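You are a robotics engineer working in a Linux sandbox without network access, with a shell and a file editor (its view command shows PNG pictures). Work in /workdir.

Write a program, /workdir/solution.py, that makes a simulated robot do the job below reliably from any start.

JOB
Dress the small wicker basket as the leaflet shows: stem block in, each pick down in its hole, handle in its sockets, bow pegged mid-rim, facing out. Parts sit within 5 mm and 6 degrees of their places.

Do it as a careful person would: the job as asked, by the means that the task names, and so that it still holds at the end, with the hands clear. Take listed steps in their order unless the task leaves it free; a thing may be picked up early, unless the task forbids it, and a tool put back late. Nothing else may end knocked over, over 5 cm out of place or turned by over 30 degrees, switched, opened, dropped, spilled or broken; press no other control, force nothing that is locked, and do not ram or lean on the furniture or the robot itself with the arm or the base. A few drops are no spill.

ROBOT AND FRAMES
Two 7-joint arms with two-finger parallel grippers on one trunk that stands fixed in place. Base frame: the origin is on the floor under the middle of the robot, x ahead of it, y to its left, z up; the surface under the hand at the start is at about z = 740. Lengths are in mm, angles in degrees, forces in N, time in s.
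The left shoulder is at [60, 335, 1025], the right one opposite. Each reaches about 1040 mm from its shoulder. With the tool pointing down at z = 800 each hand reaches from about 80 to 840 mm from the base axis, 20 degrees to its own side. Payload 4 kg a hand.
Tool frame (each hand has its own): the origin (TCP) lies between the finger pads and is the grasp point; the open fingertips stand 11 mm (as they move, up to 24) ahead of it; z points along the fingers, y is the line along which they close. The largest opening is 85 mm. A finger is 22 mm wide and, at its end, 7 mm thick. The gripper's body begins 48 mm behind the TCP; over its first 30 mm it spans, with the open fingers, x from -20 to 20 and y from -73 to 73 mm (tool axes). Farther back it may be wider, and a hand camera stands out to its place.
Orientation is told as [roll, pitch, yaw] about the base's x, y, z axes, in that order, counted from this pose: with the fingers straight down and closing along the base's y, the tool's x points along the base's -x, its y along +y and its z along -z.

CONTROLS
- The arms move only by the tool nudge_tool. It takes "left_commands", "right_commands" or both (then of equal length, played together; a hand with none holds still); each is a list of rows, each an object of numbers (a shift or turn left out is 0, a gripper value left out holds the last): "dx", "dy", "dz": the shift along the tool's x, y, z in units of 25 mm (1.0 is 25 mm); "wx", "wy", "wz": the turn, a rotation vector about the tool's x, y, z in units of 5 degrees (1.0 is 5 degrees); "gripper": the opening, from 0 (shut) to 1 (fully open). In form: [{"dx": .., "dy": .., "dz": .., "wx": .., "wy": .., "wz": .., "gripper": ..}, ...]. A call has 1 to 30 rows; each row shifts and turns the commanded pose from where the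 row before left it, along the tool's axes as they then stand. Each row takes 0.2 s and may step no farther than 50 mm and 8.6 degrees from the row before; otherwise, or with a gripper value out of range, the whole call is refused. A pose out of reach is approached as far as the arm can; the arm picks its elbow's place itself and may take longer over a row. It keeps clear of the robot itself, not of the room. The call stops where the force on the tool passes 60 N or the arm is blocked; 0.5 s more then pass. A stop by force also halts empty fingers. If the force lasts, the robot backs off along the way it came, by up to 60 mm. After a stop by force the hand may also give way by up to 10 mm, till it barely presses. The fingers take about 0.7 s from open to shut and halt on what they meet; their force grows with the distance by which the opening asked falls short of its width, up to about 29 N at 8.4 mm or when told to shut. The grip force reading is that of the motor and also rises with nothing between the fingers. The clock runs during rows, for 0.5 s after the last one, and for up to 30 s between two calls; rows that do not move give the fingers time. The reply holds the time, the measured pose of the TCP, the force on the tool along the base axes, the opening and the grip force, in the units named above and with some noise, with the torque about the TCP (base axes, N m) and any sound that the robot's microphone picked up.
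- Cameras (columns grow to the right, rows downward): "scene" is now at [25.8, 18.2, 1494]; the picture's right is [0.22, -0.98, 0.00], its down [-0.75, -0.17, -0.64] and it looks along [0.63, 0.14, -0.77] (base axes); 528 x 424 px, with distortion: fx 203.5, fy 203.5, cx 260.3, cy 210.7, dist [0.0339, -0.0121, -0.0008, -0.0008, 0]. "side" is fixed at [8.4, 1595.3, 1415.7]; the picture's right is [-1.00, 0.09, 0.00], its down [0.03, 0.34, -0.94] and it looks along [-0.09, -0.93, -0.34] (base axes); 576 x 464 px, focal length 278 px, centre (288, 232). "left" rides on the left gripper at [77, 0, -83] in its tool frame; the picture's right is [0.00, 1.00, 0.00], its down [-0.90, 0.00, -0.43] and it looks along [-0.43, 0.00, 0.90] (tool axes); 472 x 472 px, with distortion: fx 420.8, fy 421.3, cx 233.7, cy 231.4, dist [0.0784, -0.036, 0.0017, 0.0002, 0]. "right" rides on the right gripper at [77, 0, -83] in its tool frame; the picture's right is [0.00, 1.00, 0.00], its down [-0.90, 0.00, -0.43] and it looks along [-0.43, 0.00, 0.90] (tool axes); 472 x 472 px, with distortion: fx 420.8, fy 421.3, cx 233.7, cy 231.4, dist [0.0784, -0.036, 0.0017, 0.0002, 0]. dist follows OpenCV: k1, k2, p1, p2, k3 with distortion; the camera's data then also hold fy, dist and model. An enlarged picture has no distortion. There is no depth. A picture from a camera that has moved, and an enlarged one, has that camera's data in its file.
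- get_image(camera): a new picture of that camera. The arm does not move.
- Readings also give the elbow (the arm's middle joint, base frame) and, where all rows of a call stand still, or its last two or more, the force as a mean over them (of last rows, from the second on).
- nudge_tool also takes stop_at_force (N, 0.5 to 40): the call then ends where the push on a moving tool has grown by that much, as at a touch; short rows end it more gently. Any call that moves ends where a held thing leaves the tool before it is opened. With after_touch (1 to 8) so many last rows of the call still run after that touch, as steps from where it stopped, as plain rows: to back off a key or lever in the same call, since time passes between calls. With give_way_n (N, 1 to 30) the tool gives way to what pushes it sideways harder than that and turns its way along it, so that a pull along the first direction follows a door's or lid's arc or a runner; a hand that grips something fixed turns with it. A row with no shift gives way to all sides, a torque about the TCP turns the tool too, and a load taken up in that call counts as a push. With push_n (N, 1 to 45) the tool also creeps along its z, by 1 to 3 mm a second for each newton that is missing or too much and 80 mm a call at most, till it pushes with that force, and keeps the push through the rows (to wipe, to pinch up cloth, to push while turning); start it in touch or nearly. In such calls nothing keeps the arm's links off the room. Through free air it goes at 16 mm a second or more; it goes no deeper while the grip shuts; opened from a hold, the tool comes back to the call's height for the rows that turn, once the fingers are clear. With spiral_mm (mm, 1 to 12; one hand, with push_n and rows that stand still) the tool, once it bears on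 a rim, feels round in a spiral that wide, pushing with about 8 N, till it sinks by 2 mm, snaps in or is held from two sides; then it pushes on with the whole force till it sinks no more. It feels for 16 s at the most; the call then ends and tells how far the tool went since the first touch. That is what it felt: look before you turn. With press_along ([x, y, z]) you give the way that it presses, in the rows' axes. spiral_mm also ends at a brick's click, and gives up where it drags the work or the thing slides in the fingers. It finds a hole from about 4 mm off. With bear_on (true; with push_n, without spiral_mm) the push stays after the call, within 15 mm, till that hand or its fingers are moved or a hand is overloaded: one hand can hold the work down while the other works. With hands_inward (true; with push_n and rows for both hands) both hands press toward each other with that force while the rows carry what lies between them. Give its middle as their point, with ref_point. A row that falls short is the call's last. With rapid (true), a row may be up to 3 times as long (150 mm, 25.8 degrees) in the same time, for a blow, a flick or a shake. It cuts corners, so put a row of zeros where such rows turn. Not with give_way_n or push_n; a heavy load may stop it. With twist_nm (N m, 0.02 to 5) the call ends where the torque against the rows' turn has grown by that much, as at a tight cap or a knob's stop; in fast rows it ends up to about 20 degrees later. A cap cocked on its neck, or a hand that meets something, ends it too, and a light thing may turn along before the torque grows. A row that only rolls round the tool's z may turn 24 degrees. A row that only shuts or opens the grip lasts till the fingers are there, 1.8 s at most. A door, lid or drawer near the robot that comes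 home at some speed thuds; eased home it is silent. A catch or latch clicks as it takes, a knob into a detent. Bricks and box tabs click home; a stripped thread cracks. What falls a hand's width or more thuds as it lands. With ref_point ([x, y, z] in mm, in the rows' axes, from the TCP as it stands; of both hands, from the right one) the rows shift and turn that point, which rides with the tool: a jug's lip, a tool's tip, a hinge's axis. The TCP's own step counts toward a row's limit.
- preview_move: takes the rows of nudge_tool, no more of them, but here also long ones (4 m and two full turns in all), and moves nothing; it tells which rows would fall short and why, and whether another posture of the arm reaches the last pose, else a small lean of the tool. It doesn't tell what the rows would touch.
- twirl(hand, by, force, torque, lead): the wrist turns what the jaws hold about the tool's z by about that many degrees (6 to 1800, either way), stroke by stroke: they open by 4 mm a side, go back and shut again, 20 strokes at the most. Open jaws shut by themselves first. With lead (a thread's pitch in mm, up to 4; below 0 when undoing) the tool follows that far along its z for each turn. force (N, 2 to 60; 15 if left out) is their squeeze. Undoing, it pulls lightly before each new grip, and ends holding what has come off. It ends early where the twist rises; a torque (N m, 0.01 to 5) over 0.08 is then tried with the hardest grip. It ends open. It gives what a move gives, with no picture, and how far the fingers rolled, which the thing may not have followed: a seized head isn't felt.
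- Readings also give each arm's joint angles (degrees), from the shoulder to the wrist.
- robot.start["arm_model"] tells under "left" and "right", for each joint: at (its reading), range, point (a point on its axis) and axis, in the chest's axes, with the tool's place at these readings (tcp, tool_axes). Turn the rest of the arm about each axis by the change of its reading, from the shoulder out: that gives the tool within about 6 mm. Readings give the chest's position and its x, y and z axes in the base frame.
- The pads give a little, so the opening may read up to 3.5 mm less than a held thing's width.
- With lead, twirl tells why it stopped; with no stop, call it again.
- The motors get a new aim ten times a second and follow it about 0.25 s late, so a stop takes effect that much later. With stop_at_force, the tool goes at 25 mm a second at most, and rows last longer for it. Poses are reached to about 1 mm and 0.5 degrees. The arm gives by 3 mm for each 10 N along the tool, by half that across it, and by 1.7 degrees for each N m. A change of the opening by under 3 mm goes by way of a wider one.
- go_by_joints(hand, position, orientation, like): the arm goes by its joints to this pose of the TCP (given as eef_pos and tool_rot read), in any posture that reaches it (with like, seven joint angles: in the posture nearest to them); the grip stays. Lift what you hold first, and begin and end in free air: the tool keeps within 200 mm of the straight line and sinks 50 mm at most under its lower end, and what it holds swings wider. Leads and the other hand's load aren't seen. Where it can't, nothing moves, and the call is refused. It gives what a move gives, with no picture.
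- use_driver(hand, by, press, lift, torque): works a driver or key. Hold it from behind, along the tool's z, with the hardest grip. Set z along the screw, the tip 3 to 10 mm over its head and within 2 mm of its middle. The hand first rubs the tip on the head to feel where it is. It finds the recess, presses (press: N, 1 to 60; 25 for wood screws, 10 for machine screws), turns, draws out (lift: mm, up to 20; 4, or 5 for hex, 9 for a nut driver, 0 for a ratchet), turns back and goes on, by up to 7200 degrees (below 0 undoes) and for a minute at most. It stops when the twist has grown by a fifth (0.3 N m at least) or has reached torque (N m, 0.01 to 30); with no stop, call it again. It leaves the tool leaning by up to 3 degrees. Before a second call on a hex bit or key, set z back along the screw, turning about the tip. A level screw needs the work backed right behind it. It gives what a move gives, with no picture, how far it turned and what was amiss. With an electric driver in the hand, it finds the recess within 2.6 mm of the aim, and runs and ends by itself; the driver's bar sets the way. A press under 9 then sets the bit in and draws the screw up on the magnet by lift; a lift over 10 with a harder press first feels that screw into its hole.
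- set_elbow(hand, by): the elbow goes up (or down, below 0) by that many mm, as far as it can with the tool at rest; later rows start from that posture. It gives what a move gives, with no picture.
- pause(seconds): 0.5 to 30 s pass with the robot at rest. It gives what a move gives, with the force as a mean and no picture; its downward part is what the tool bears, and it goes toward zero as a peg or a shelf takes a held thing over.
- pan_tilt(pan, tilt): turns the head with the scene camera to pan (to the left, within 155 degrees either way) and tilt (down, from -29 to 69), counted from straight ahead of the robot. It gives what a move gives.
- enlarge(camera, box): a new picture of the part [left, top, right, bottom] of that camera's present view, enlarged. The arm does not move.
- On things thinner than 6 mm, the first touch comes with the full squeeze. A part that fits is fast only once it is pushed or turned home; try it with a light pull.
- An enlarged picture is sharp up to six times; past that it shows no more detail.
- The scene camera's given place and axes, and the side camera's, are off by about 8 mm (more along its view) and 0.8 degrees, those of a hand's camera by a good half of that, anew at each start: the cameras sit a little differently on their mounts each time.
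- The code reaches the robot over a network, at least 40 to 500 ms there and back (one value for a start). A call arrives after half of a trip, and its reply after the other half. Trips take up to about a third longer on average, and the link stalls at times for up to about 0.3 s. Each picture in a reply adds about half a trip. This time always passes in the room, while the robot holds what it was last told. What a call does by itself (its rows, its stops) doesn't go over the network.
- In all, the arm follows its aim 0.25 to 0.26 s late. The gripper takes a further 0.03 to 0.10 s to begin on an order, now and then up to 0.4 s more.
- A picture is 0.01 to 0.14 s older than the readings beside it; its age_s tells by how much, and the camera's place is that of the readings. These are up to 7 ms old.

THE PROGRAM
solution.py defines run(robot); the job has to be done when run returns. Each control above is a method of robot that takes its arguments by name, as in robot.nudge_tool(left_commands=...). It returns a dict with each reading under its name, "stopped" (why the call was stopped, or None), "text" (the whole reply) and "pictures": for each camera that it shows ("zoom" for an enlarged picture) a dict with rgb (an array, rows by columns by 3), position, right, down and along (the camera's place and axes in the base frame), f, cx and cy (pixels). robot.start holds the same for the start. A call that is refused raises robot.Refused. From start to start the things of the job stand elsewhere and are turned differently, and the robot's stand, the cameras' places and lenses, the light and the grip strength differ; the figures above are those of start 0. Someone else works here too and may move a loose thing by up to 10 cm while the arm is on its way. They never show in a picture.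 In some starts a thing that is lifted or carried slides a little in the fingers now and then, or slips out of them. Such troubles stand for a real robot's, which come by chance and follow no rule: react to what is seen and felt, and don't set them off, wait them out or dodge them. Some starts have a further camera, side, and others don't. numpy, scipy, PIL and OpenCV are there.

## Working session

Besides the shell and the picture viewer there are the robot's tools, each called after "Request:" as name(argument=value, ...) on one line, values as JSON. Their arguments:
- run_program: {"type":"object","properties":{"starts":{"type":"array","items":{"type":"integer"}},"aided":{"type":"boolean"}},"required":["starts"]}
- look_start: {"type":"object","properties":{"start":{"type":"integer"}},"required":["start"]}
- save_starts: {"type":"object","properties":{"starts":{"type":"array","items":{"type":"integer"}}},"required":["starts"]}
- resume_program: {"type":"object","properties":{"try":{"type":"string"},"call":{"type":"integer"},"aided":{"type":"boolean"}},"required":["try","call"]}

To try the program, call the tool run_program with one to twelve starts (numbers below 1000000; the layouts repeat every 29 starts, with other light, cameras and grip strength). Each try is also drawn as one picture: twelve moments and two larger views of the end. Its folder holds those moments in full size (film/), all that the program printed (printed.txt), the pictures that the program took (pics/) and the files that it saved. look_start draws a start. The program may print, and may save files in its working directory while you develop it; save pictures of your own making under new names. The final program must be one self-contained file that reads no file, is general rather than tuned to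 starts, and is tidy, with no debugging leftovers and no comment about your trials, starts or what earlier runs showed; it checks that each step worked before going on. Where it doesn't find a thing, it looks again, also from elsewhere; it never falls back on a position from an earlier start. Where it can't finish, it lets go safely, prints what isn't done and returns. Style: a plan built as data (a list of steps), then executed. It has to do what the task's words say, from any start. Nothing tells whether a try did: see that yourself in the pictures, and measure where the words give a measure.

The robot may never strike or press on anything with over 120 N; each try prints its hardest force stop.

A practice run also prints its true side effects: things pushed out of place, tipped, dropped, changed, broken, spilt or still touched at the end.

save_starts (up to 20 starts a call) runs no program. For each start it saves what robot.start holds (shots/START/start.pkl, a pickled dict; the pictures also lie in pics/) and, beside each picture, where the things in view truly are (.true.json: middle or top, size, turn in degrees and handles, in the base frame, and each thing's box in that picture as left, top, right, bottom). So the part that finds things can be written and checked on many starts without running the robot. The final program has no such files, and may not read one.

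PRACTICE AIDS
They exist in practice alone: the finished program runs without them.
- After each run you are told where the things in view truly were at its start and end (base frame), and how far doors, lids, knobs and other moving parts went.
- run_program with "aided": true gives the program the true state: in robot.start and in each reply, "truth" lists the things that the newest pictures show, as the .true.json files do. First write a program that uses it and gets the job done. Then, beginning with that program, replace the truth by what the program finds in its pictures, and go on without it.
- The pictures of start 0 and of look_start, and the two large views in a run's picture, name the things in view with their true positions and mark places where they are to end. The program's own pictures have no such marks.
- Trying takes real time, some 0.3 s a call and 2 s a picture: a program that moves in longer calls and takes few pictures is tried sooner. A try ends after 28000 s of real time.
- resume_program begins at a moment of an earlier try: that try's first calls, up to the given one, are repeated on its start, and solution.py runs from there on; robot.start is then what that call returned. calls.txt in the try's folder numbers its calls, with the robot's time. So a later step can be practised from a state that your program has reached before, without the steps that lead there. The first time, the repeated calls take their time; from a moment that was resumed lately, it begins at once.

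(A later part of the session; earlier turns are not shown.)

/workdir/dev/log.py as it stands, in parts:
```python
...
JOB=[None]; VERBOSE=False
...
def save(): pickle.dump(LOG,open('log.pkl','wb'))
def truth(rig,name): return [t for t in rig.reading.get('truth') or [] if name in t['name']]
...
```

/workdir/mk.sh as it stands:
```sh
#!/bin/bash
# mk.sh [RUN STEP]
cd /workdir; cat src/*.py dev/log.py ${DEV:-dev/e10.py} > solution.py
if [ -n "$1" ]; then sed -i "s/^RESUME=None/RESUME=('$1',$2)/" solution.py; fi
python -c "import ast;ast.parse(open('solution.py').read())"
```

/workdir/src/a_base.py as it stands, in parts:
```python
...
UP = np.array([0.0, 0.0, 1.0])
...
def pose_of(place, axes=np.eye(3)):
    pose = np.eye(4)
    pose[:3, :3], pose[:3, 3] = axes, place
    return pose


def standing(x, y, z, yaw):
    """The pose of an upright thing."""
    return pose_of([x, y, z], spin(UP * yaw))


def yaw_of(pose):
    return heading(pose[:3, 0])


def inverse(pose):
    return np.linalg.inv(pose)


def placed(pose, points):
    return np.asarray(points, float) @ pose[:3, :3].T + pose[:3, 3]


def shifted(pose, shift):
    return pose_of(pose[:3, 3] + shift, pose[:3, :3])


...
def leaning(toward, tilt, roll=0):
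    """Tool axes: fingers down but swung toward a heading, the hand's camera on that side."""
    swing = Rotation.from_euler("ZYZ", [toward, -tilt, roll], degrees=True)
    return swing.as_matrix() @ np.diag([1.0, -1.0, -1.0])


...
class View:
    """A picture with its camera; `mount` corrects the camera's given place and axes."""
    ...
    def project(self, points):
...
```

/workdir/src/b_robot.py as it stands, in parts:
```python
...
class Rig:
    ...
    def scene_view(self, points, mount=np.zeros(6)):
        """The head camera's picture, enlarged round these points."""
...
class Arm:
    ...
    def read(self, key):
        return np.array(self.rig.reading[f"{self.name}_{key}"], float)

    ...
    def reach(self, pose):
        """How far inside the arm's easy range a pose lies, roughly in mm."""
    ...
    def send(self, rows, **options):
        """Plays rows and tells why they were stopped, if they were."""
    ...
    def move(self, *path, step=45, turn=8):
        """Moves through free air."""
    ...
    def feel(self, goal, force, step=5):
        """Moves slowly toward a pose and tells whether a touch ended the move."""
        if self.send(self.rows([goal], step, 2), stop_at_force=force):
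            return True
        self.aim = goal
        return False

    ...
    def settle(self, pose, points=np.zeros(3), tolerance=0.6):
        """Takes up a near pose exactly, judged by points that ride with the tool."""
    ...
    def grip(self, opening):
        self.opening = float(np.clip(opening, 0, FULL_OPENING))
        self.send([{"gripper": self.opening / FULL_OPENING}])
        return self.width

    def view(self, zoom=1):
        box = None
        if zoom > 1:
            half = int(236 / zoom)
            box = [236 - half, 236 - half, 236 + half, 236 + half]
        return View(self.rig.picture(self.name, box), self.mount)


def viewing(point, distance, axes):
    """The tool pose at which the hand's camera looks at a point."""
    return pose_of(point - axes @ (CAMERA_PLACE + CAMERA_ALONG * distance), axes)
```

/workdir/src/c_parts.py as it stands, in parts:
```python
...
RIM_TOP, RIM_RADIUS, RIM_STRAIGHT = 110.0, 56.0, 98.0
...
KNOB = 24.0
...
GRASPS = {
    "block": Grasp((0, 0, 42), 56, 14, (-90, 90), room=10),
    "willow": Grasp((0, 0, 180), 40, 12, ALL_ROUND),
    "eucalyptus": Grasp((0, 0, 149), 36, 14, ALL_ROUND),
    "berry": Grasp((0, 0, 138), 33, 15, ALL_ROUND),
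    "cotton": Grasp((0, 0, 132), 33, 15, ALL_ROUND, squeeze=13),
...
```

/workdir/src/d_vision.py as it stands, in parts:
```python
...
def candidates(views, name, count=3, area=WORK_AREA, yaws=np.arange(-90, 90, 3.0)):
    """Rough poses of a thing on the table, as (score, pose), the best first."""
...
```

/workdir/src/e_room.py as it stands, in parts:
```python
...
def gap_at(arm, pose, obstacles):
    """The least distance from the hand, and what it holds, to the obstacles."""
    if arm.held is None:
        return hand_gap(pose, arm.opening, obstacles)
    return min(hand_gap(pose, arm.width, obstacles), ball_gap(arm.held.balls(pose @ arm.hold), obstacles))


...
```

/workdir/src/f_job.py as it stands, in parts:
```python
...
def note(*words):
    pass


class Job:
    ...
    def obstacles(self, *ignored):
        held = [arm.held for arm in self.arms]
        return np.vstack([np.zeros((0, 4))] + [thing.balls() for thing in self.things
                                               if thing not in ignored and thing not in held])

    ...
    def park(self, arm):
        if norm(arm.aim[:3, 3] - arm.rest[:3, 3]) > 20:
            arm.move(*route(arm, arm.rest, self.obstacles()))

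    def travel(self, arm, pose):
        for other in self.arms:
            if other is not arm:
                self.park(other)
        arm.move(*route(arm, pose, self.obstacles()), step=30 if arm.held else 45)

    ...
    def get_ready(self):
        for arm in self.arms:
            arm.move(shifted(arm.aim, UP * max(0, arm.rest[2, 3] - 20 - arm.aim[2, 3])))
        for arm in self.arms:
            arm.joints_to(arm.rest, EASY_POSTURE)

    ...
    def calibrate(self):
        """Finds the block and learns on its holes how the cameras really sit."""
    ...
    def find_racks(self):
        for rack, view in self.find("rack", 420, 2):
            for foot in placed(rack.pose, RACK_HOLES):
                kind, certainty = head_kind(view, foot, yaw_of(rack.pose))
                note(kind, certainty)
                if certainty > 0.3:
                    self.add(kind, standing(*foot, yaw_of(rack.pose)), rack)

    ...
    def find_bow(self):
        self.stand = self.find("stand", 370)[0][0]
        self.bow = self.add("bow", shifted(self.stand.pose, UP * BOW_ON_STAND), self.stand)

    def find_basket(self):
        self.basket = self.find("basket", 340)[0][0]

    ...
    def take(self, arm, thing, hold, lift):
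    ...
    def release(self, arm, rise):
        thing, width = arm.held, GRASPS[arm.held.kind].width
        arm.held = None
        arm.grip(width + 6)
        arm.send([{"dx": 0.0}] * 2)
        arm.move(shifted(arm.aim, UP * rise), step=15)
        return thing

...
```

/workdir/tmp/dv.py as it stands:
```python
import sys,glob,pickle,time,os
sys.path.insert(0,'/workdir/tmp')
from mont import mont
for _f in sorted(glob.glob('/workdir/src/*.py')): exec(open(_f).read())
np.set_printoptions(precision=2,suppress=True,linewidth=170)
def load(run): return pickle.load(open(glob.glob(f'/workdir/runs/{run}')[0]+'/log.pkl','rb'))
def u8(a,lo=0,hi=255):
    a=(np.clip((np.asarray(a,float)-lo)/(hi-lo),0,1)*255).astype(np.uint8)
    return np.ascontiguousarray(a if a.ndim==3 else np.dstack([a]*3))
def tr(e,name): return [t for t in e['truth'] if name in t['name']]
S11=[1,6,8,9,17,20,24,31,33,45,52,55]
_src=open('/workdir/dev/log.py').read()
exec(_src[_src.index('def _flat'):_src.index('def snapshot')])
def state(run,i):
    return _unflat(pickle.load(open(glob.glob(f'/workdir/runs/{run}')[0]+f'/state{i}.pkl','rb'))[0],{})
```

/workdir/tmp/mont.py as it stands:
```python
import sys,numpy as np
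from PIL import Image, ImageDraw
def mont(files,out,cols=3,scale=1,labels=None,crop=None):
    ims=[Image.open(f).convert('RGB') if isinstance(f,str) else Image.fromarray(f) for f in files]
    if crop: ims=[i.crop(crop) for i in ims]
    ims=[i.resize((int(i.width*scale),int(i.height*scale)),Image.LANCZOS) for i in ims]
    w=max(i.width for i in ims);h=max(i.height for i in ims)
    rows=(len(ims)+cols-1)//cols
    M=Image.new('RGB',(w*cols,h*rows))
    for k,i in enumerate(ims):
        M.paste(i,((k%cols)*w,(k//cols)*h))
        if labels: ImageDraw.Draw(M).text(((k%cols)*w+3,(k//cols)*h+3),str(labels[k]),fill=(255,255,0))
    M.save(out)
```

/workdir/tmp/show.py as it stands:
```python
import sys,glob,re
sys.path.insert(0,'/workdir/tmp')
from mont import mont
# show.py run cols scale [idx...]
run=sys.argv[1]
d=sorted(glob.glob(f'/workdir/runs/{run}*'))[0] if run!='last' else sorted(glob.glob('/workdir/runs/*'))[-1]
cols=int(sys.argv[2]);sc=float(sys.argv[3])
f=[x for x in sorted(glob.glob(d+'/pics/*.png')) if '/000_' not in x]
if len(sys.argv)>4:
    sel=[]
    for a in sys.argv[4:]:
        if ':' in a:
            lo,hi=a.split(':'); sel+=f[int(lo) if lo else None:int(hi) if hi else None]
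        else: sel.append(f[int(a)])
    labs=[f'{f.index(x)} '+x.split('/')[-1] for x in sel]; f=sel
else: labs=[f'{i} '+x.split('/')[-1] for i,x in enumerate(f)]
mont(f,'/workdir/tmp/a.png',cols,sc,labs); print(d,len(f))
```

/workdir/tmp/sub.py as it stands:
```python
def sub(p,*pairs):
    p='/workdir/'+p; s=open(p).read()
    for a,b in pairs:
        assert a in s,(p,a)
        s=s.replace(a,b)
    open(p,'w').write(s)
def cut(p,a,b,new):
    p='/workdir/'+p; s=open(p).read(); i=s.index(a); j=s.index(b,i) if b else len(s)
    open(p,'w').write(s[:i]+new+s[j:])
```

View /workdir/tmp/a.png

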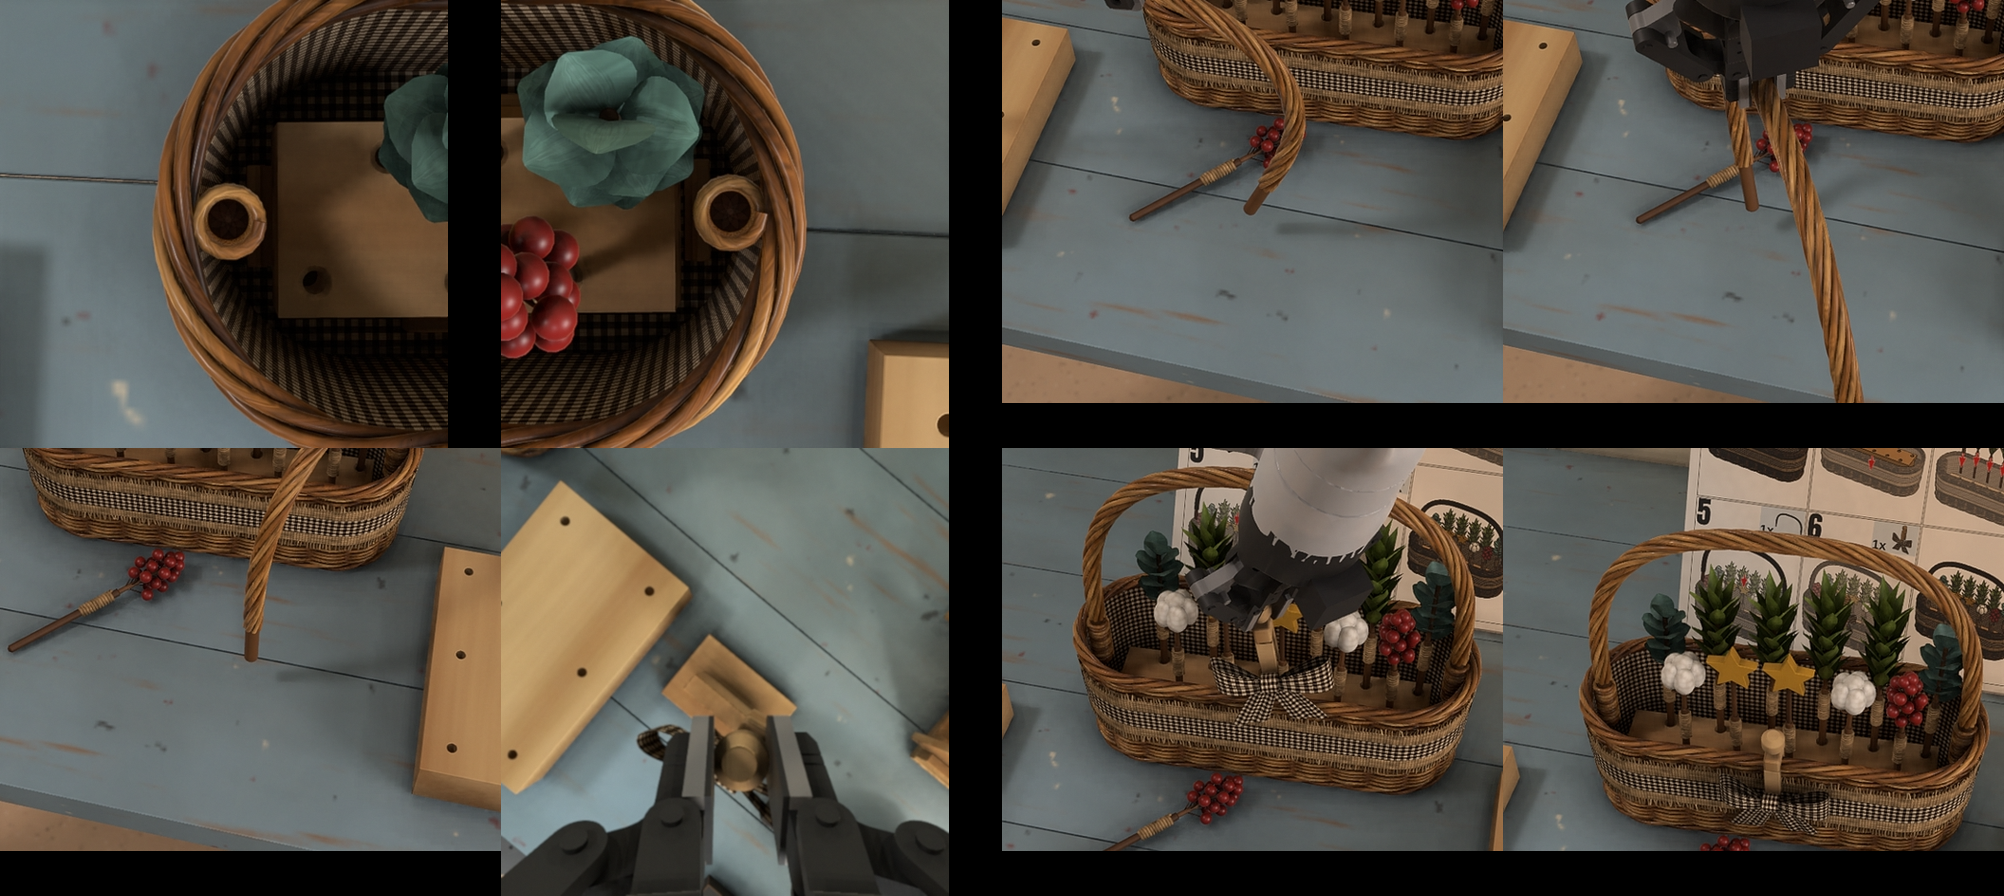

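```bash
cd /workdir && grep -B4 -A1 -E "TROUBLE" runs/021_start6/out.txt | grep -v -E "hole|==" | cut -c1-150 | head -30; echo; grep -B3 "TROUBLE" runs/021_start1/out.txt | head -6; tail -c 200 runs/021_start1/out.txt; echo; sed -n '/plant\[9\]/,/fit_h/p' runs/021_start20/out.txt | cut -c1-120; cat > tmp/t9.py <<'EOF'
exec(open('/workdir/tmp/dv.py').read())
ims=[]
for s,idx in ((1,(-9,-8,-7)),(6,(-9,-8,-7))):
    L=load(f'021_start{s}')
    for i in idx:
        e=L[i]; im=np.ascontiguousarray(e['pic']['rgb'][...,:3]).copy()
        for name,(kind,hold) in e['hold'].items():
            v=View(e['pic'],e['mount'][name][1]); P=e['pose'][name]@hold
            for z in (0,75): cv2.circle(im,tuple(np.rint(v.project(placed(P,UP*z))).astype(int)),3,(255,0,0),1)
        ims.append(im)
mont(ims,'/workdir/tmp/a.png',3,0.9)
EOF
python tmp/t9.py
```

```text
 219 plant 3 willow left az -80.00 tilt 35.00 drop 0
 236 gripped willow 0.10 22.4 [0.1 0.1 0.1]
 239 TROUBLE the fingers did not get the willow
 239 plant 3 willow left az -80.00 tilt 35.00 drop 0
 256 gripped willow 0.10 26.5 [ 0.1 -0.2 -0.1]
 259 TROUBLE the fingers did not get the willow
 259 plant 3 willow left az -80.00 tilt 35.00 drop 0
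 276 gripped willow 0.10 27.1 [ 0.1 -0.2  0.1]
 278 TROUBLE the fingers did not get the willow
 278 plant 1 willow left az -70.00 tilt 30.00 drop 0
 295 gripped willow 0.10 27.6 [-0.2  0.1  0.3]
 298 TROUBLE the fingers did not get the willow
 298 plant 1 willow left az -70.00 tilt 30.00 drop 0
 314 gripped willow 0.00 27.8 [0.2 1.2 0.3]
 317 TROUBLE the fingers did not get the willow
 317 plant 1 willow left az -70.00 tilt 30.00 drop 0
 333 gripped willow 0.00 23.7 [0.6 0.8 0.4]
 336 TROUBLE the fingers did not get the willow
 336 plant 4 willow left az -50.00 tilt 25.00 drop 0
 351 gripped willow 0.10 26.6 [-0.3 -0.5  0.1]
 354 TROUBLE the fingers did not get the willow
 354 plant 4 willow left az -50.00 tilt 25.00 drop 0
 369 gripped willow 0.00 27.0 [ 0.2 -0.2 -0.7]
 372 TROUBLE the fingers did not get the willow
 372 plant 4 willow left az -50.00 tilt 25.00 drop 0
 388 gripped willow 0.00 24.4 [-0.9 -0.9  0.2]
 390 TROUBLE the fingers did not get the willow
--
 438 plant 5 eucalyptus left az -30.00 tilt 20.00 drop 0
 452 gripped eucalyptus 0.00 27.6 [0.3 0.7 0.9]

 307 plant 4 willow right az 70.00 tilt 35.00 drop 0
 316 hole 4 6 [ 0.1 -1.2  0. ]
 326 gripped willow 38.70 35.0 [-0.2  0.3 -0.5]
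 340 TROUBLE the held willow is not to be seen
 351 TROUBLE the held willow is not to be seen
 363 TROUBLE the held willow is not to be seen
~~~~^^^^^^^^^^^^^^^^^^^^^^^^^^^^^^  File "solution.py", line 1123, in measure_hold    raise Trouble(f"the held {arm.held.kind} is not to be seen")<run_path>.Trouble: the held willow is not to be seen

 607 == 17 plant[9] call 433 pic 91
 607 plant 9 star left az 0.00 tilt 5.00 drop 3
 614 hole 9 4 [-0.2  0.5  0. ]
 622 gripped star 37.80 22.7 [ 0.3  0.1 -0.7]
 635 hold 3 [[-1.1 -0.9  0.7]] [-0.8  0.4  0. ] 0.14
 639 hover 0.72 [-0.5 -0.6  0. ]
 645 in False [-0.   0.9  1.9] [-0.7  0.2  0.4]
 654 touch -0.20 [ 0.2 -0.5  0.9]
 655 == 18 plant[8] call 468 pic 96
 655 plant 8 star left az 0.00 tilt 5.00 drop 15
 659 hole 8 2 [-0.2  0.6  0. ]
 668 gripped star 37.70 23.2 [ 0.4 -0.6  3. ]
 680 hold 3 [[  0.5 -11.1   1.8]] [-4.5  0.1 -0. ] 0.22
 685 hover 0.70 [-0.3  1.3  0. ]
 689 in False [ 0.3  0.5 14.6] [-0.7 -0.9  0.6]
 700 touch 0.40 [ 0.1  0.9 -0.7]
 701 == 19 fit_handle[] call 503 pic 101
```

View /workdir/tmp/a.png

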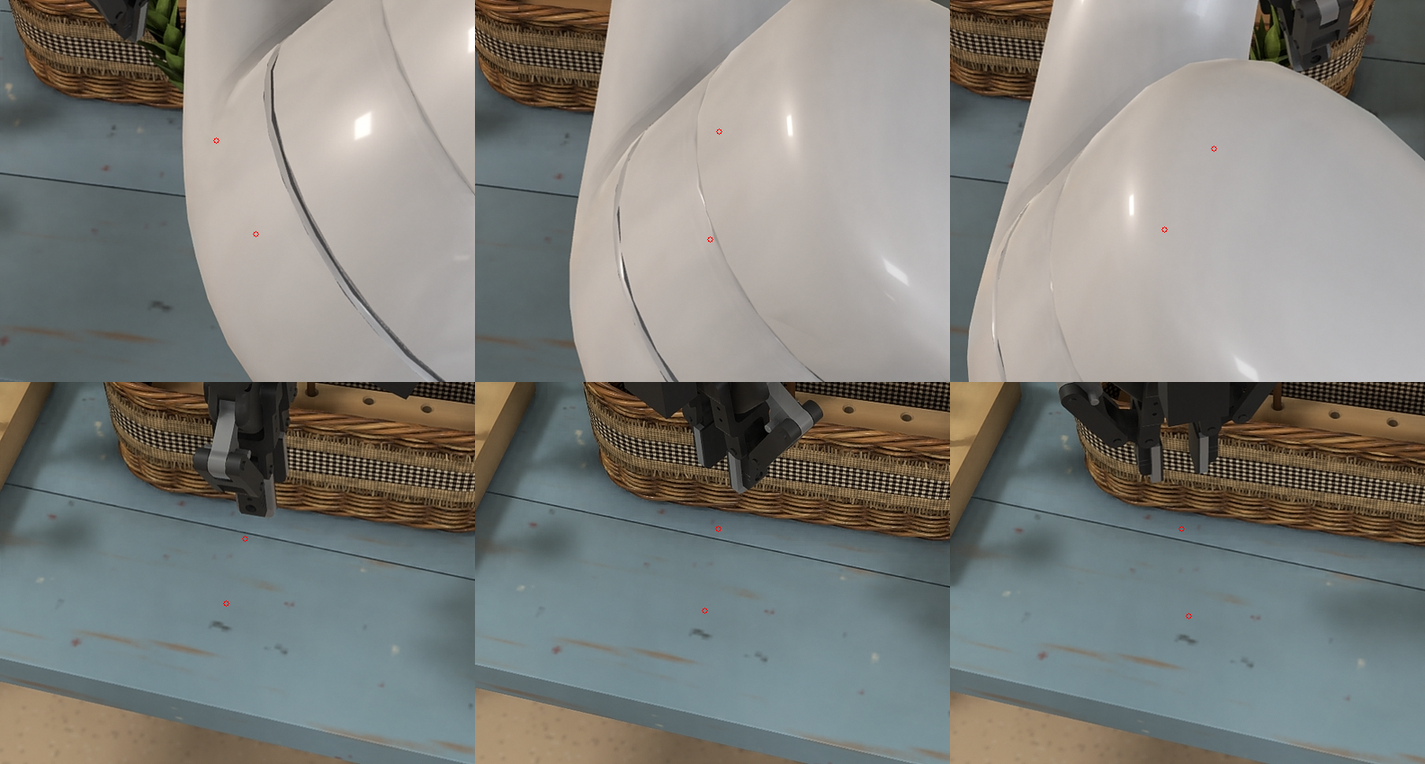

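```bash
cd /workdir && sed -n '/find_racks/,/seat_bl/p' runs/021_start6/out.txt | grep -E "rack|holder|stand|basket" | cut -c1-100; cat > tmp/t9.py <<'EOF'
exec(open('/workdir/tmp/dv.py').read())
ims=[]
L=load('021_start6')
ims+=[np.ascontiguousarray(e['pic']['rgb'][...,:3]) for e in L if 'racks' in e['tag']][:4]
L=load('021_start20')
for i in range(95,len(L)):
    e=L[i]; print(i,e['cam'],e['t'],[(t['centre'],t['tilt']) for t in tr(e,'star')])
ims+=[np.ascontiguousarray(L[i]['pic']['rgb'][...,:3]) for i in (96,99,100,101)]
mont(ims,'/workdir/tmp/a.png',4,0.85)
EOF
python tmp/t9.py
```

```text
  78 == 2 find_racks[] call 47 pic 17
  85 rack [ 594.5 -103.   740. ] 0.16 0.64
  89 rack [ 782.6 -437.9  740. ] -25.17 0.10
  92 rack [ 734.1 -417.7  740. ] -23.62 0.09
 101 rack [689.2  48.  740. ] 6.93 0.17
 104 rack [ 595.2 -102.3  740. ] 0.22 0.64
 110 holder [655.1 554.5 740. ] 0.12 0.95
 119 stand [ 644.2 -236.   740. ] 0.35 0.97
 119 == 5 find_basket[] call 70 pic 24
 129 basket [666.2 147.1 740. ] 4.32 0.99
95 left 639.4 [([591.0, 169.0, 950.0], 0), ([496.0, 460.0, 833.0], 1)]
96 left 659.0 [([567.0, 145.0, 776.0], 70), ([496.0, 460.0, 833.0], 1)]
97 scene 673.9 [([567.0, 145.0, 776.0], 70), ([461.0, 245.0, 853.0], 6)]
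98 scene 677.1 [([567.0, 145.0, 776.0], 70), ([471.0, 246.0, 854.0], 6)]
99 scene 680.4 [([567.0, 145.0, 776.0], 70), ([474.0, 253.0, 854.0], 6)]
100 left 684.6 [([567.0, 145.0, 776.0], 70), ([602.0, 211.0, 951.0], 0)]
101 left 705.0 [([567.0, 145.0, 776.0], 70), ([603.0, 208.0, 840.0], 1)]
102 left 707.4 [([567.0, 145.0, 776.0], 70), ([603.0, 208.0, 840.0], 1)]
103 left 710.4 [([567.0, 145.0, 776.0], 70), ([603.0, 208.0, 840.0], 1)]
104 scene 725.9 [([567.0, 145.0, 776.0], 70), ([603.0, 208.0, 840.0], 1)]
105 scene 729.0 [([567.0, 145.0, 776.0], 70), ([603.0, 208.0, 840.0], 1)]
106 scene 732.2 [([567.0, 145.0, 776.0], 70), ([603.0, 208.0, 840.0], 1)]
```

View /workdir/tmp/a.png

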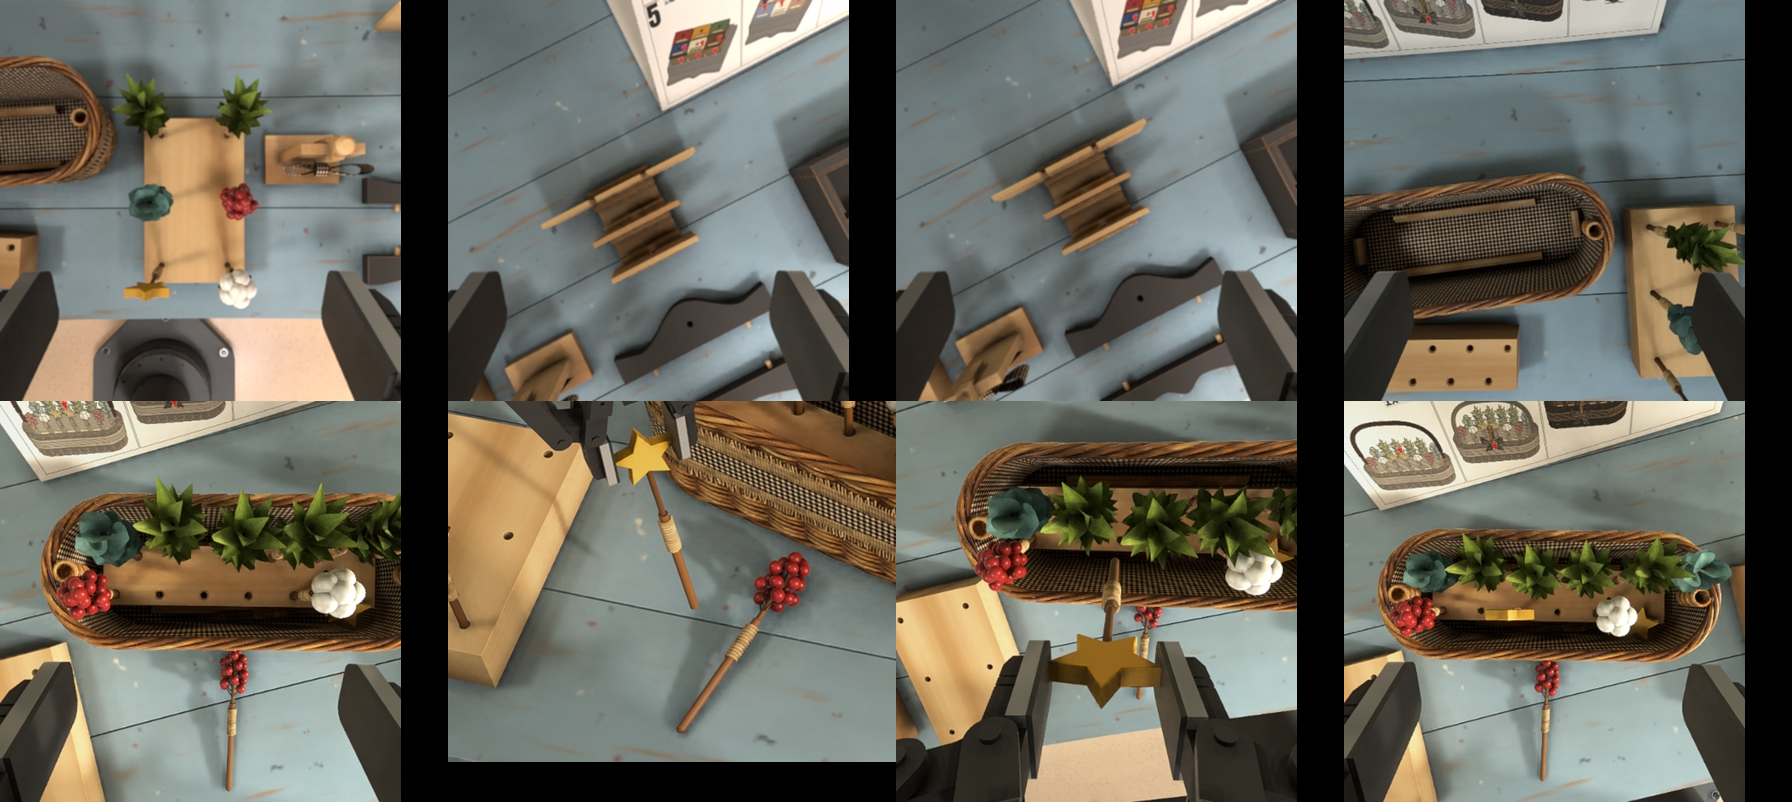

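```bash
cd /workdir && for f in runs/014* runs/020_start9 runs/021*; do echo -n "$(basename $f): "; awk '/ plant [0-9]/{k=substr($4,1,3) substr($5,1,1); n=0} / hold [0-9] /{if(!n++){match($0,/\[\[[^]]*\]/); printf "%s%s ", k, substr($0,RSTART+1,RLENGTH-1)}}' $f/out.txt | tr -s ' '; echo; done; grep -h -E "calibrated|scene \[" runs/021*/out.txt | cut -c5-110; cat > tmp/t9.py <<'EOF'
exec(open('/workdir/tmp/dv.py').read())
for s in (0,1,6,8,20):
    job=state(f'021_start{s}',2)
    views=[View(v.picture,job.arms[0].scene_mount) for v in job.survey_views]
    print(s,[(round(a,2),p[:2,3].round().tolist()) for a,p in candidates(views,'rack',5)])
    if s==6: mont([v.rgb for v in views],'/workdir/tmp/a.png',3,0.9)
EOF
python tmp/t9.py
```

```text
014_start0: will[1.9 2.9 1.3] will[-1.6 0.1 0.8] will[ 0.6 -1.4 0. ] will[-0.6 0.9 0.3] eucl[ 0.9 -0.4 0.4] eucr[-0.9 0.7 0.9] 
020_start9: will[0. 0.3 0.5] wilr[ 0.8 1.9 -0.3] will[0. 0.2 0.8] wilr[ 0.5 1.3 -0.2] eucl[-0.4 0. 0.4] eucr[-0.5 1.9 0.3] cotl[-0.4 0.2 0.6] 
021_start0: will[0.6 0.8 0.6] will[-1. 0.1 1. ] will[ 0.5 -0.6 0.2] will[-0.2 -0.2 0.6] eucl[ 0.8 -0.1 0.5] eucr[-9. 4.4 1.9] cotl[ 0.4 -0.1 1.4] cotl[-0.2 0.4 0.9] berl[0.5 1. 0.4] stal[-0.7 0.2 0.2] stal[-1. -7.3 1.5] 
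021_start1: will[ -3.2 -14.4 2.4] wilr[3.4 0.3 0.5] will[1.3 1. 1.3] 
021_start20: will[ 0.3 -0.4 0.2] will[-1.4 -0.9 1.4] will[ 0.6 -1.5 0.9] will[-1.1 -0.3 1. ] eucl[-0.3 -1.5 1. ] eucr[-1. -0.1 1.6] cotl[ 1. -0.9 3.3] berl[ 0.3 -7.4 6.6] stal[-1.1 -0.9 0.7] stal[ 0.5 -11.1 1.8] 
021_start24: 
021_start6: will[-0.1 -0.7 1.2] eucl[-0.3 -0.4 1.7] cotl[-1.3 0.8 1.4] 
021_start8: will[ -4.3 -18.7 0.7] will[3.2 0.7 0.8] wilr[24.1 -4.3 8.6] 
 calibrated left 6 [ 2.2 -2.4 -3.9 -0.2 -0.1  0.3] [487.5 193.2 738.9] -0.32 0.12
 scene [-7.3 -4.1 -7.7  0.   0.4  0.1] 0.11 12
 calibrated right 6 [-5.  -0.  -0.7 -0.1 -0.1  0.2] [488.  191.7 740.4] -0.15 0.17
 scene [-5.4 -4.1 -9.1  0.1  0.3 -0.1] 0.08 12
 calibrated left 6 [-2.3  2.1 -7.4 -0.  -0.  -0. ] [486.   92.  738.6] 18.28 0.11
 scene [ 3.1  1.6  2.1  0.1 -0.5  0.7] 0.13 12
 calibrated right 6 [-2.6  2.9 -0.6  0.4 -0.3 -0.2] [485.1  91.8 739.3] 18.31 0.15
 scene [ 3.3  2.3  1.   0.2 -0.5  0.6] 0.13 12
 calibrated left 6 [-3.2  1.4  1.6  0.1 -0.  -0.4] [447.7 129.  739.6] -2.48 0.16
 scene [ -5.2   0.7 -15.3   0.2   0.2  -0.2] 0.07 12
 calibrated right 6 [-1.6  3.5  1.5 -0.3  0.4  0.2] [448.7 128.6 739.3] -2.60 0.13
 scene [ -5.    0.5 -14.3   0.2   0.2  -0.1] 0.06 12
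 calibrated left 6 [-2.6 -0.2  8.7  0.  -0.  -0.2] [531.4 220.4 739. ] -3.13 0.15
 scene [ -5.1   1.8 -12.9  -0.    0.4  -0.9] 0.08 12
 calibrated right 5 [ 3.  -0.5  2.8  0.3  0.1 -0. ] [530.5 219.6 738.9] -3.16 0.16
 scene [ -4.9   2.5 -13.5  -0.    0.4  -0.8] 0.09 12
 calibrated left 6 [ 1.3 -2.2  4.1  0.2  0.2 -0.1] [570.   61.3 739.1] 3.65 0.13
 scene [-0.4 -6.1  9.1  0.6 -0.2  0.1] 0.07 12
 calibrated right 6 [-3.  -4.   4.2 -0.3 -0.2 -0.3] [569.4  61.8 738.8] 3.55 0.13
 scene [-2.  -5.8  8.8  0.6 -0.1  0.2] 0.05 12
0 [(0.82, [492.0, -104.0]), (0.7, [496.0, 420.0]), (0.57, [664.0, -424.0]), (0.44, [492.0, 164.0]), (0.43, [660.0, 48.0])]
1 [(0.85, [544.0, -156.0]), (0.68, [720.0, -520.0]), (0.52, [692.0, 20.0]), (0.51, [544.0, 372.0]), (0.43, [496.0, 68.0])]
6 [(0.87, [596.0, -104.0]), (0.57, [780.0, -436.0]), (0.53, [712.0, 52.0]), (0.52, [596.0, 416.0]), (0.44, [536.0, 192.0])]
8 [(0.87, [648.0, -156.0]), (0.55, [772.0, 20.0]), (0.45, [644.0, 372.0]), (0.45, [572.0, 36.0]), (0.44, [848.0, -456.0])]
20 [(0.83, [496.0, -100.0]), (0.63, [492.0, 420.0]), (0.59, [668.0, -424.0]), (0.58, [632.0, 88.0]), (0.45, [448.0, 104.0])]
```

View /workdir/tmp/a.png

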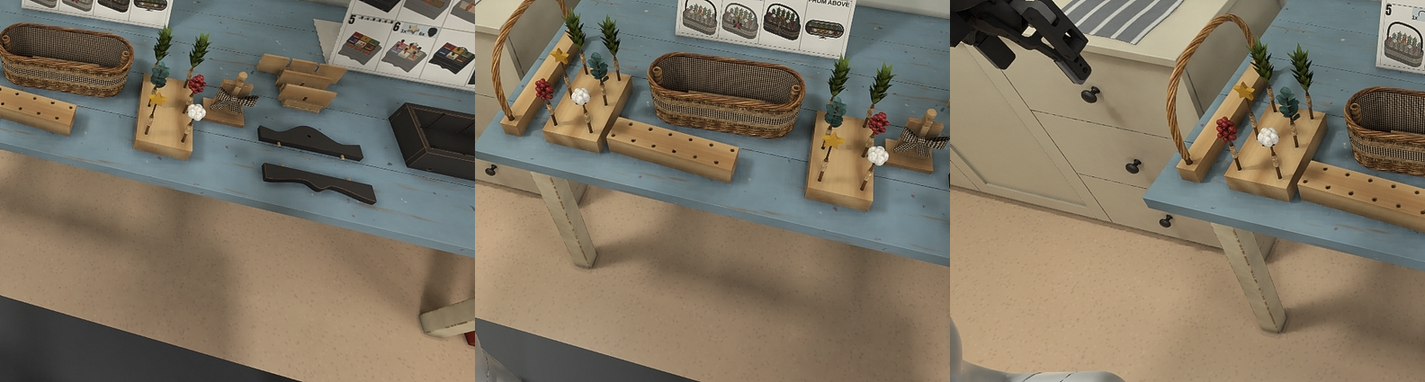

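```bash
cd /workdir && cat runs/021_start24/out.txt | cut -c1-200 | head -8; cat > dev/e12.py <<'EOF'

RESUME=None
def run(robot):
    job=Job(robot); JOB[0]=job
    try:
        job.get_ready(); job.calibrate(); job.find_bow(); job.find_basket()
        arm=job.arms[1]; bow=job.bow
        def tb(tag):
            arm.view(); note(tag,[(t['centre'],t['tilt'],t['yaw'],t['size']) for t in truth(job.rig,'bow')],arm.width)
        tb('start')
        for toward,tilt,d in ((-90,-25,200),(90,-25,200),(0,75,230),(90,70,230),(0,25,200)):
            pose=viewing(placed(bow.pose,[0,0,-5]),d,leaning(toward,tilt))
            note(toward,tilt,arm.reach(pose),gap_at(arm,pose,job.obstacles()),pose[2,3])
            if arm.reach(pose)>0 and pose[2,3]>900:
                job.travel(arm,pose); arm.send([{'dx':0.}]); arm.view(2)
        for toward,tilt,ahead in ((0,15,16),(90,15,16),(0,15,20)):
            axes=leaning(toward,tilt); tool=pose_of(UP*KNOB-axes[:,2]*ahead,axes)
            home=bow.pose
            job.take(arm,bow,inverse(tool),70); tb('held %s %s'%(toward,ahead))
            seat=job.basket.pose@pose_of([-RIM_RADIUS,0,RIM_TOP]); T=seat@inverse(arm.hold)
            note('seat',seat[:3,3],yaw_of(seat))
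            if toward==0 and ahead==16:
                for sw in (0,45,90):
                    P=standing(*placed(job.basket.pose,[-160,-40,120]),sw)
                    job.travel(arm,P@inverse(arm.hold)); arm.send([{'dx':0.}])
                    job.rig.scene_view(placed(P,[UP*-80,UP*40]),arm.scene_mount)
            job.travel(arm,shifted(T,UP*75)); arm.settle(shifted(T,UP*58)); tb('over')
            for force in (3,8):
                met=arm.feel(shifted(T,UP*-8),force,step=3)
                note('in',met,arm.pose[:3,3]-T[:3,3],arm.read('wrist_force'),arm.read('moment')*100); tb('in')
            bow.pose=seat; job.release(arm,60); tb('released')
            job.park(arm); job.rig.scene_view(placed(seat,[UP*-80,UP*40]),arm.scene_mount)
            note([(t['centre'],t['tilt'],t['yaw']) for t in truth(job.rig,'wicker')])
    except Exception:
        note(traceback.format_exc()[-500:])
    save()
EOF
DEV=dev/e12.py ./mk.sh
```

```text
   0 == 0 get_ready[] call 0 pic 0
  16 == 1 calibrate[] call 4 pic 0
  41 TROUBLE the left hand did not arrive: None
  65 TROUBLE the left hand did not arrive: None
  94 TROUBLE the left hand did not arrive: None
  94 lf.calibrate_arm(arm, pose)  File "solution.py", line 994, in calibrate_arm    self.travel(arm, poses[0])    ~~~~~~~~~~~^^^^^^^^^^^^^^^  File "solution.py", line 931, in travel    arm.move(*route
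```

Request:
run_program(starts=[9], aided=true)

```text
start 9: the program ran to its end; ended at 126 s after 81 calls; force stops 0; side effects: none; picture: runs/022_start9/film.png
truly, at the start (base frame, mm): small wicker basket middle [549.0, 57.0, 795.0], turned -93.0 degrees; drilled stem block middle [401.0, 35.0, 762.0], turned -87.0 degrees; red berry pick middle [495.0, -241.0, 827.0], turned -90.0 degrees; cotton boll pick middle [420.0, 283.0, 825.0], turned -90.0 degrees; yellow star pick middle [421.0, -164.0, 833.0], turned -90.0 degrees; yellow star pick middle [496.0, 360.0, 833.0], turned -90.0 degrees; cotton boll pick middle [420.0, -241.0, 825.0], turned -90.0 degrees; red berry pick middle [421.0, 359.0, 827.0], turned -90.0 degrees; eucalyptus pick middle [494.0, 283.0, 835.0], turned -90.0 degrees; willow leaf pick middle [569.0, -164.0, 853.0], turned -90.0 degrees; willow leaf pick middle [569.0, 360.0, 853.0], turned -90.0 degrees; willow leaf pick middle [569.0, -240.0, 853.0], turned -90.0 degrees; willow leaf pick middle [569.0, 285.0, 853.0], turned -90.0 degrees; eucalyptus pick middle [494.0, -165.0, 835.0], turned -90.0 degrees; twisted basket handle middle [555.0, 458.0, 849.0], turned 0.0 degrees; pegged gingham bow middle [539.0, -338.0, 826.0], turned -90.0 degrees
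truly, at the end (base frame, mm): small wicker basket middle [549.0, 57.0, 795.0], turned -93.0 degrees; drilled stem block middle [401.0, 35.0, 762.0], turned -87.0 degrees; red berry pick middle [497.0, -242.0, 827.0], turned -56.0 degrees; cotton boll pick middle [420.0, 283.0, 825.0], turned -90.0 degrees; yellow star pick middle [421.0, -164.0, 833.0], turned -90.0 degrees; yellow star pick middle [496.0, 360.0, 833.0], turned -90.0 degrees; cotton boll pick middle [419.0, -242.0, 824.0], turned -90.0 degrees; red berry pick middle [421.0, 359.0, 827.0], turned -90.0 degrees; eucalyptus pick middle [494.0, 283.0, 835.0], turned -90.0 degrees; willow leaf pick middle [569.0, -164.0, 853.0], turned -90.0 degrees; willow leaf pick middle [569.0, 360.0, 853.0], turned -90.0 degrees; willow leaf pick middle [569.0, -240.0, 853.0], turned -90.0 degrees; willow leaf pick middle [569.0, 285.0, 853.0], turned -90.0 degrees; eucalyptus pick middle [494.0, -163.0, 835.0], turned -131.0 degrees; twisted basket handle middle [555.0, 458.0, 849.0], turned 0.0 degrees; pegged gingham bow middle [454.0, -289.0, 782.0], turned 32.0 degrees
```

```bash
cd /workdir && tail -n +5 runs/022*/out.txt | cut -c1-170; python tmp/show.py last 4 0.9 19:
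```

```text
  79 stand [ 545.4 -336.5  740. ] 0.03 0.96
  87 basket [548.4  56.6 740. ] -3.50 0.99
  87 start [([539.0, -338.0, 826.0], 1, -90.0, [82.0, 36.0, 116.0])] 85.10
  87 -90 -25 169.10 30 930.76
  95 90 -25 170.06 30 930.76
 102 0 75 -205.59 30 899.26
 102 90 70 31.44 30 909.07
 106 0 25 32.30 30 938.23
 120 gripped bow 16.80 22.8 [ 0.  -0.2  0. ]
 122 held 0 16 [([538.0, -339.0, 897.0], 1, -91.0, [82.0, 36.0, 116.0])] 16.80
 122 seat [492.5  60.1 850. ] -3.50
 126 STOP nudge_tool stopped in row 12 (right hand): the held thing left the tool; the commanded pose is now the measured one
 126 oute(arm, pose, self.obstacles()), step=30 if arm.held else 45)    ~~~~~~~~^^^^^^^^^^^^^^^^^^^^^^^^^^^^^^^^^^^^^^^^^^^^^^^^^^^^^^^^^^^^^^^^^^  File "solution.py", li
/workdir/runs/022_start9 7
```

```bash
cd /workdir && python tmp/show.py 022 3 1.1 20:25
```

```text
/workdir/runs/022_start9 5
```

View /workdir/tmp/a.png

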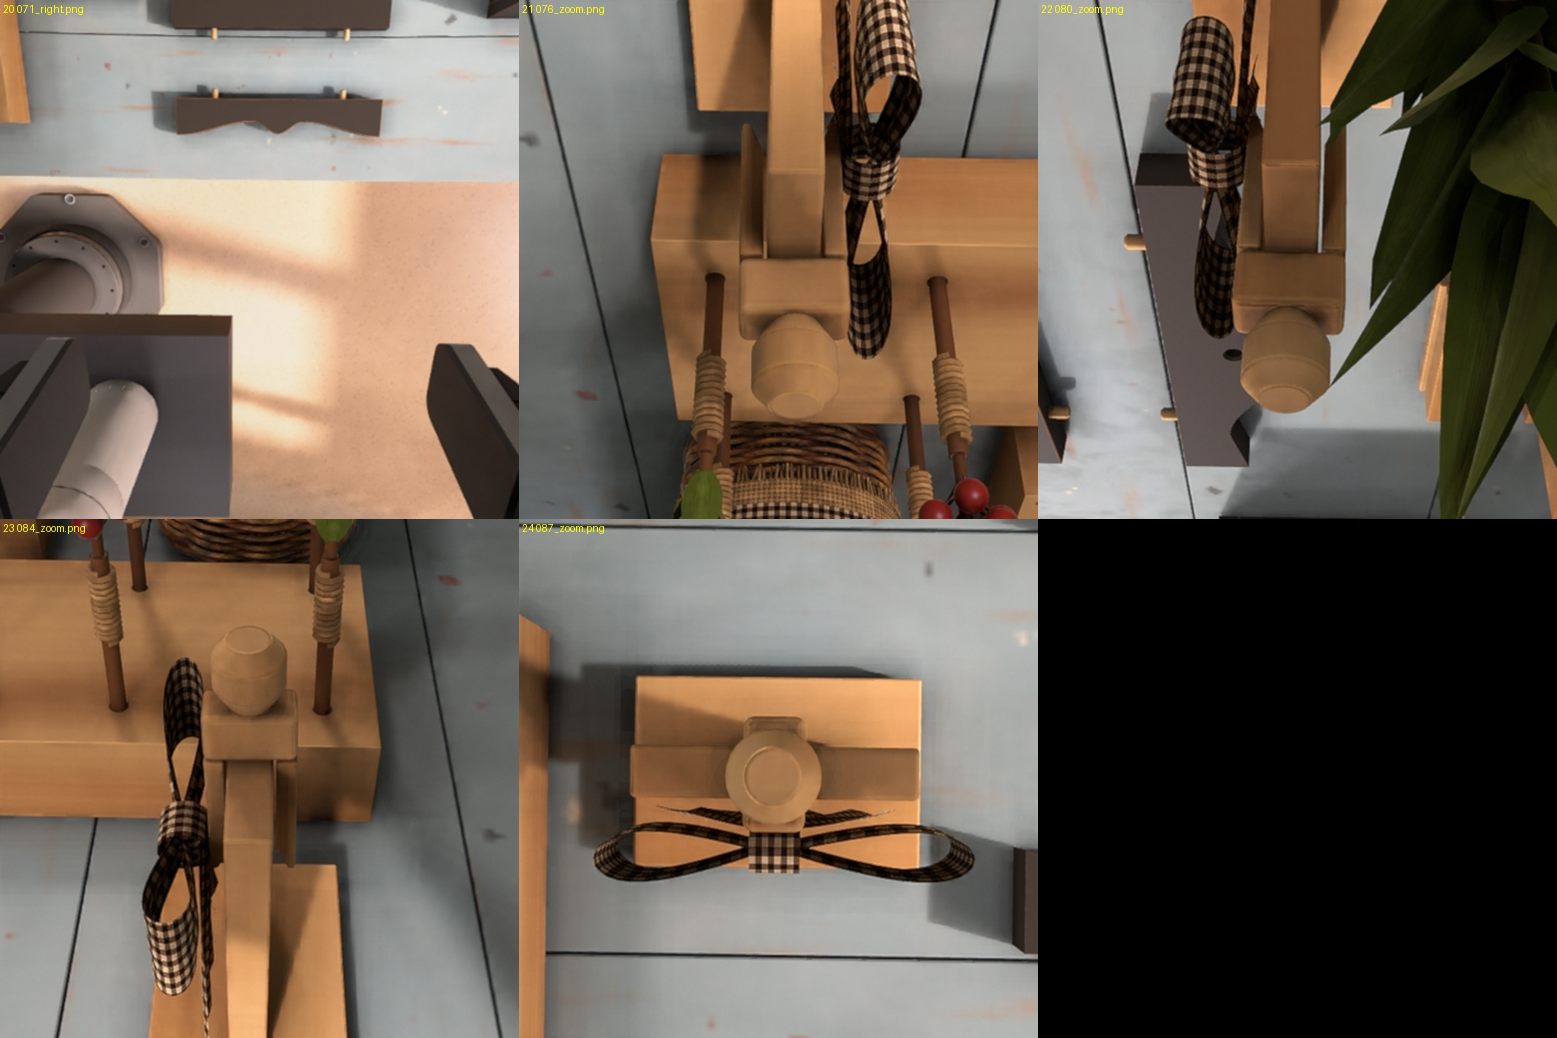

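```bash
cd /workdir && python - <<'EOF'
exec(open('/workdir/tmp/sub.py').read())
sub('dev/e12.py',("job.calibrate(); job.find_bow()","job.calibrate(); job.find_racks(); job.find_bow()"),
 ("((0,15,16),(90,15,16),(0,15,20))","((0,10,16),(40,25,19),(-40,25,19))"))
cut('dev/e12.py',"        for toward,tilt,d in","        for toward,tilt,ahead",'''        def probe(tag):
            mid=arm.aim; out=[]
            for s in (1,-1):
                arm.move(shifted(mid,mid[:3,1]*3*s)); out.append((arm.read('moment')@mid[:3,0]*100,arm.read('wrist_force')@mid[:3,1],(arm.pose[:3,3]-mid[:3,3])@mid[:3,1]))
            arm.move(mid); note('probe',tag,np.array(out),arm.read('moment')@mid[:3,0]*100)
        for kind,sq in (('willow',85),('berry',85),('cotton',13),('cotton',85),('star',85)):
            pick=min((t for t in job.things if t.kind==kind),key=lambda t:t.pose[1,3])
            g=GRASPS[kind]; axes=leaning(0,10); tool=pick.pose@pose_of(g.point-axes[:,2]*g.ahead,axes)
            job.travel(arm,shifted(tool,UP*60)); arm.grip(g.width+16); arm.feel(tool,6); arm.settle(tool)
            w=arm.grip(g.width-sq); arm.send([{'dx':0.}]); note(kind,w,arm.width,arm.read('grasp_force'))
            arm.move(shifted(tool,UP*15),step=8); probe('in')
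            arm.move(shifted(tool,UP*36),step=8); probe('free'); arm.view(); note([(t['centre'],t['tilt']) for t in truth(job.rig,kind) if t['centre'][1]<0])
            arm.settle(shifted(tool,UP*33)); met=arm.feel(tool,4,step=3); note('back',met,arm.pose[:3,3]-tool[:3,3])
            arm.grip(g.width+8); arm.send([{'dx':0.}]); arm.move(shifted(tool,UP*70),step=15)
''')
EOF
DEV=dev/e12.py ./mk.sh
```

```text
(no output)
```

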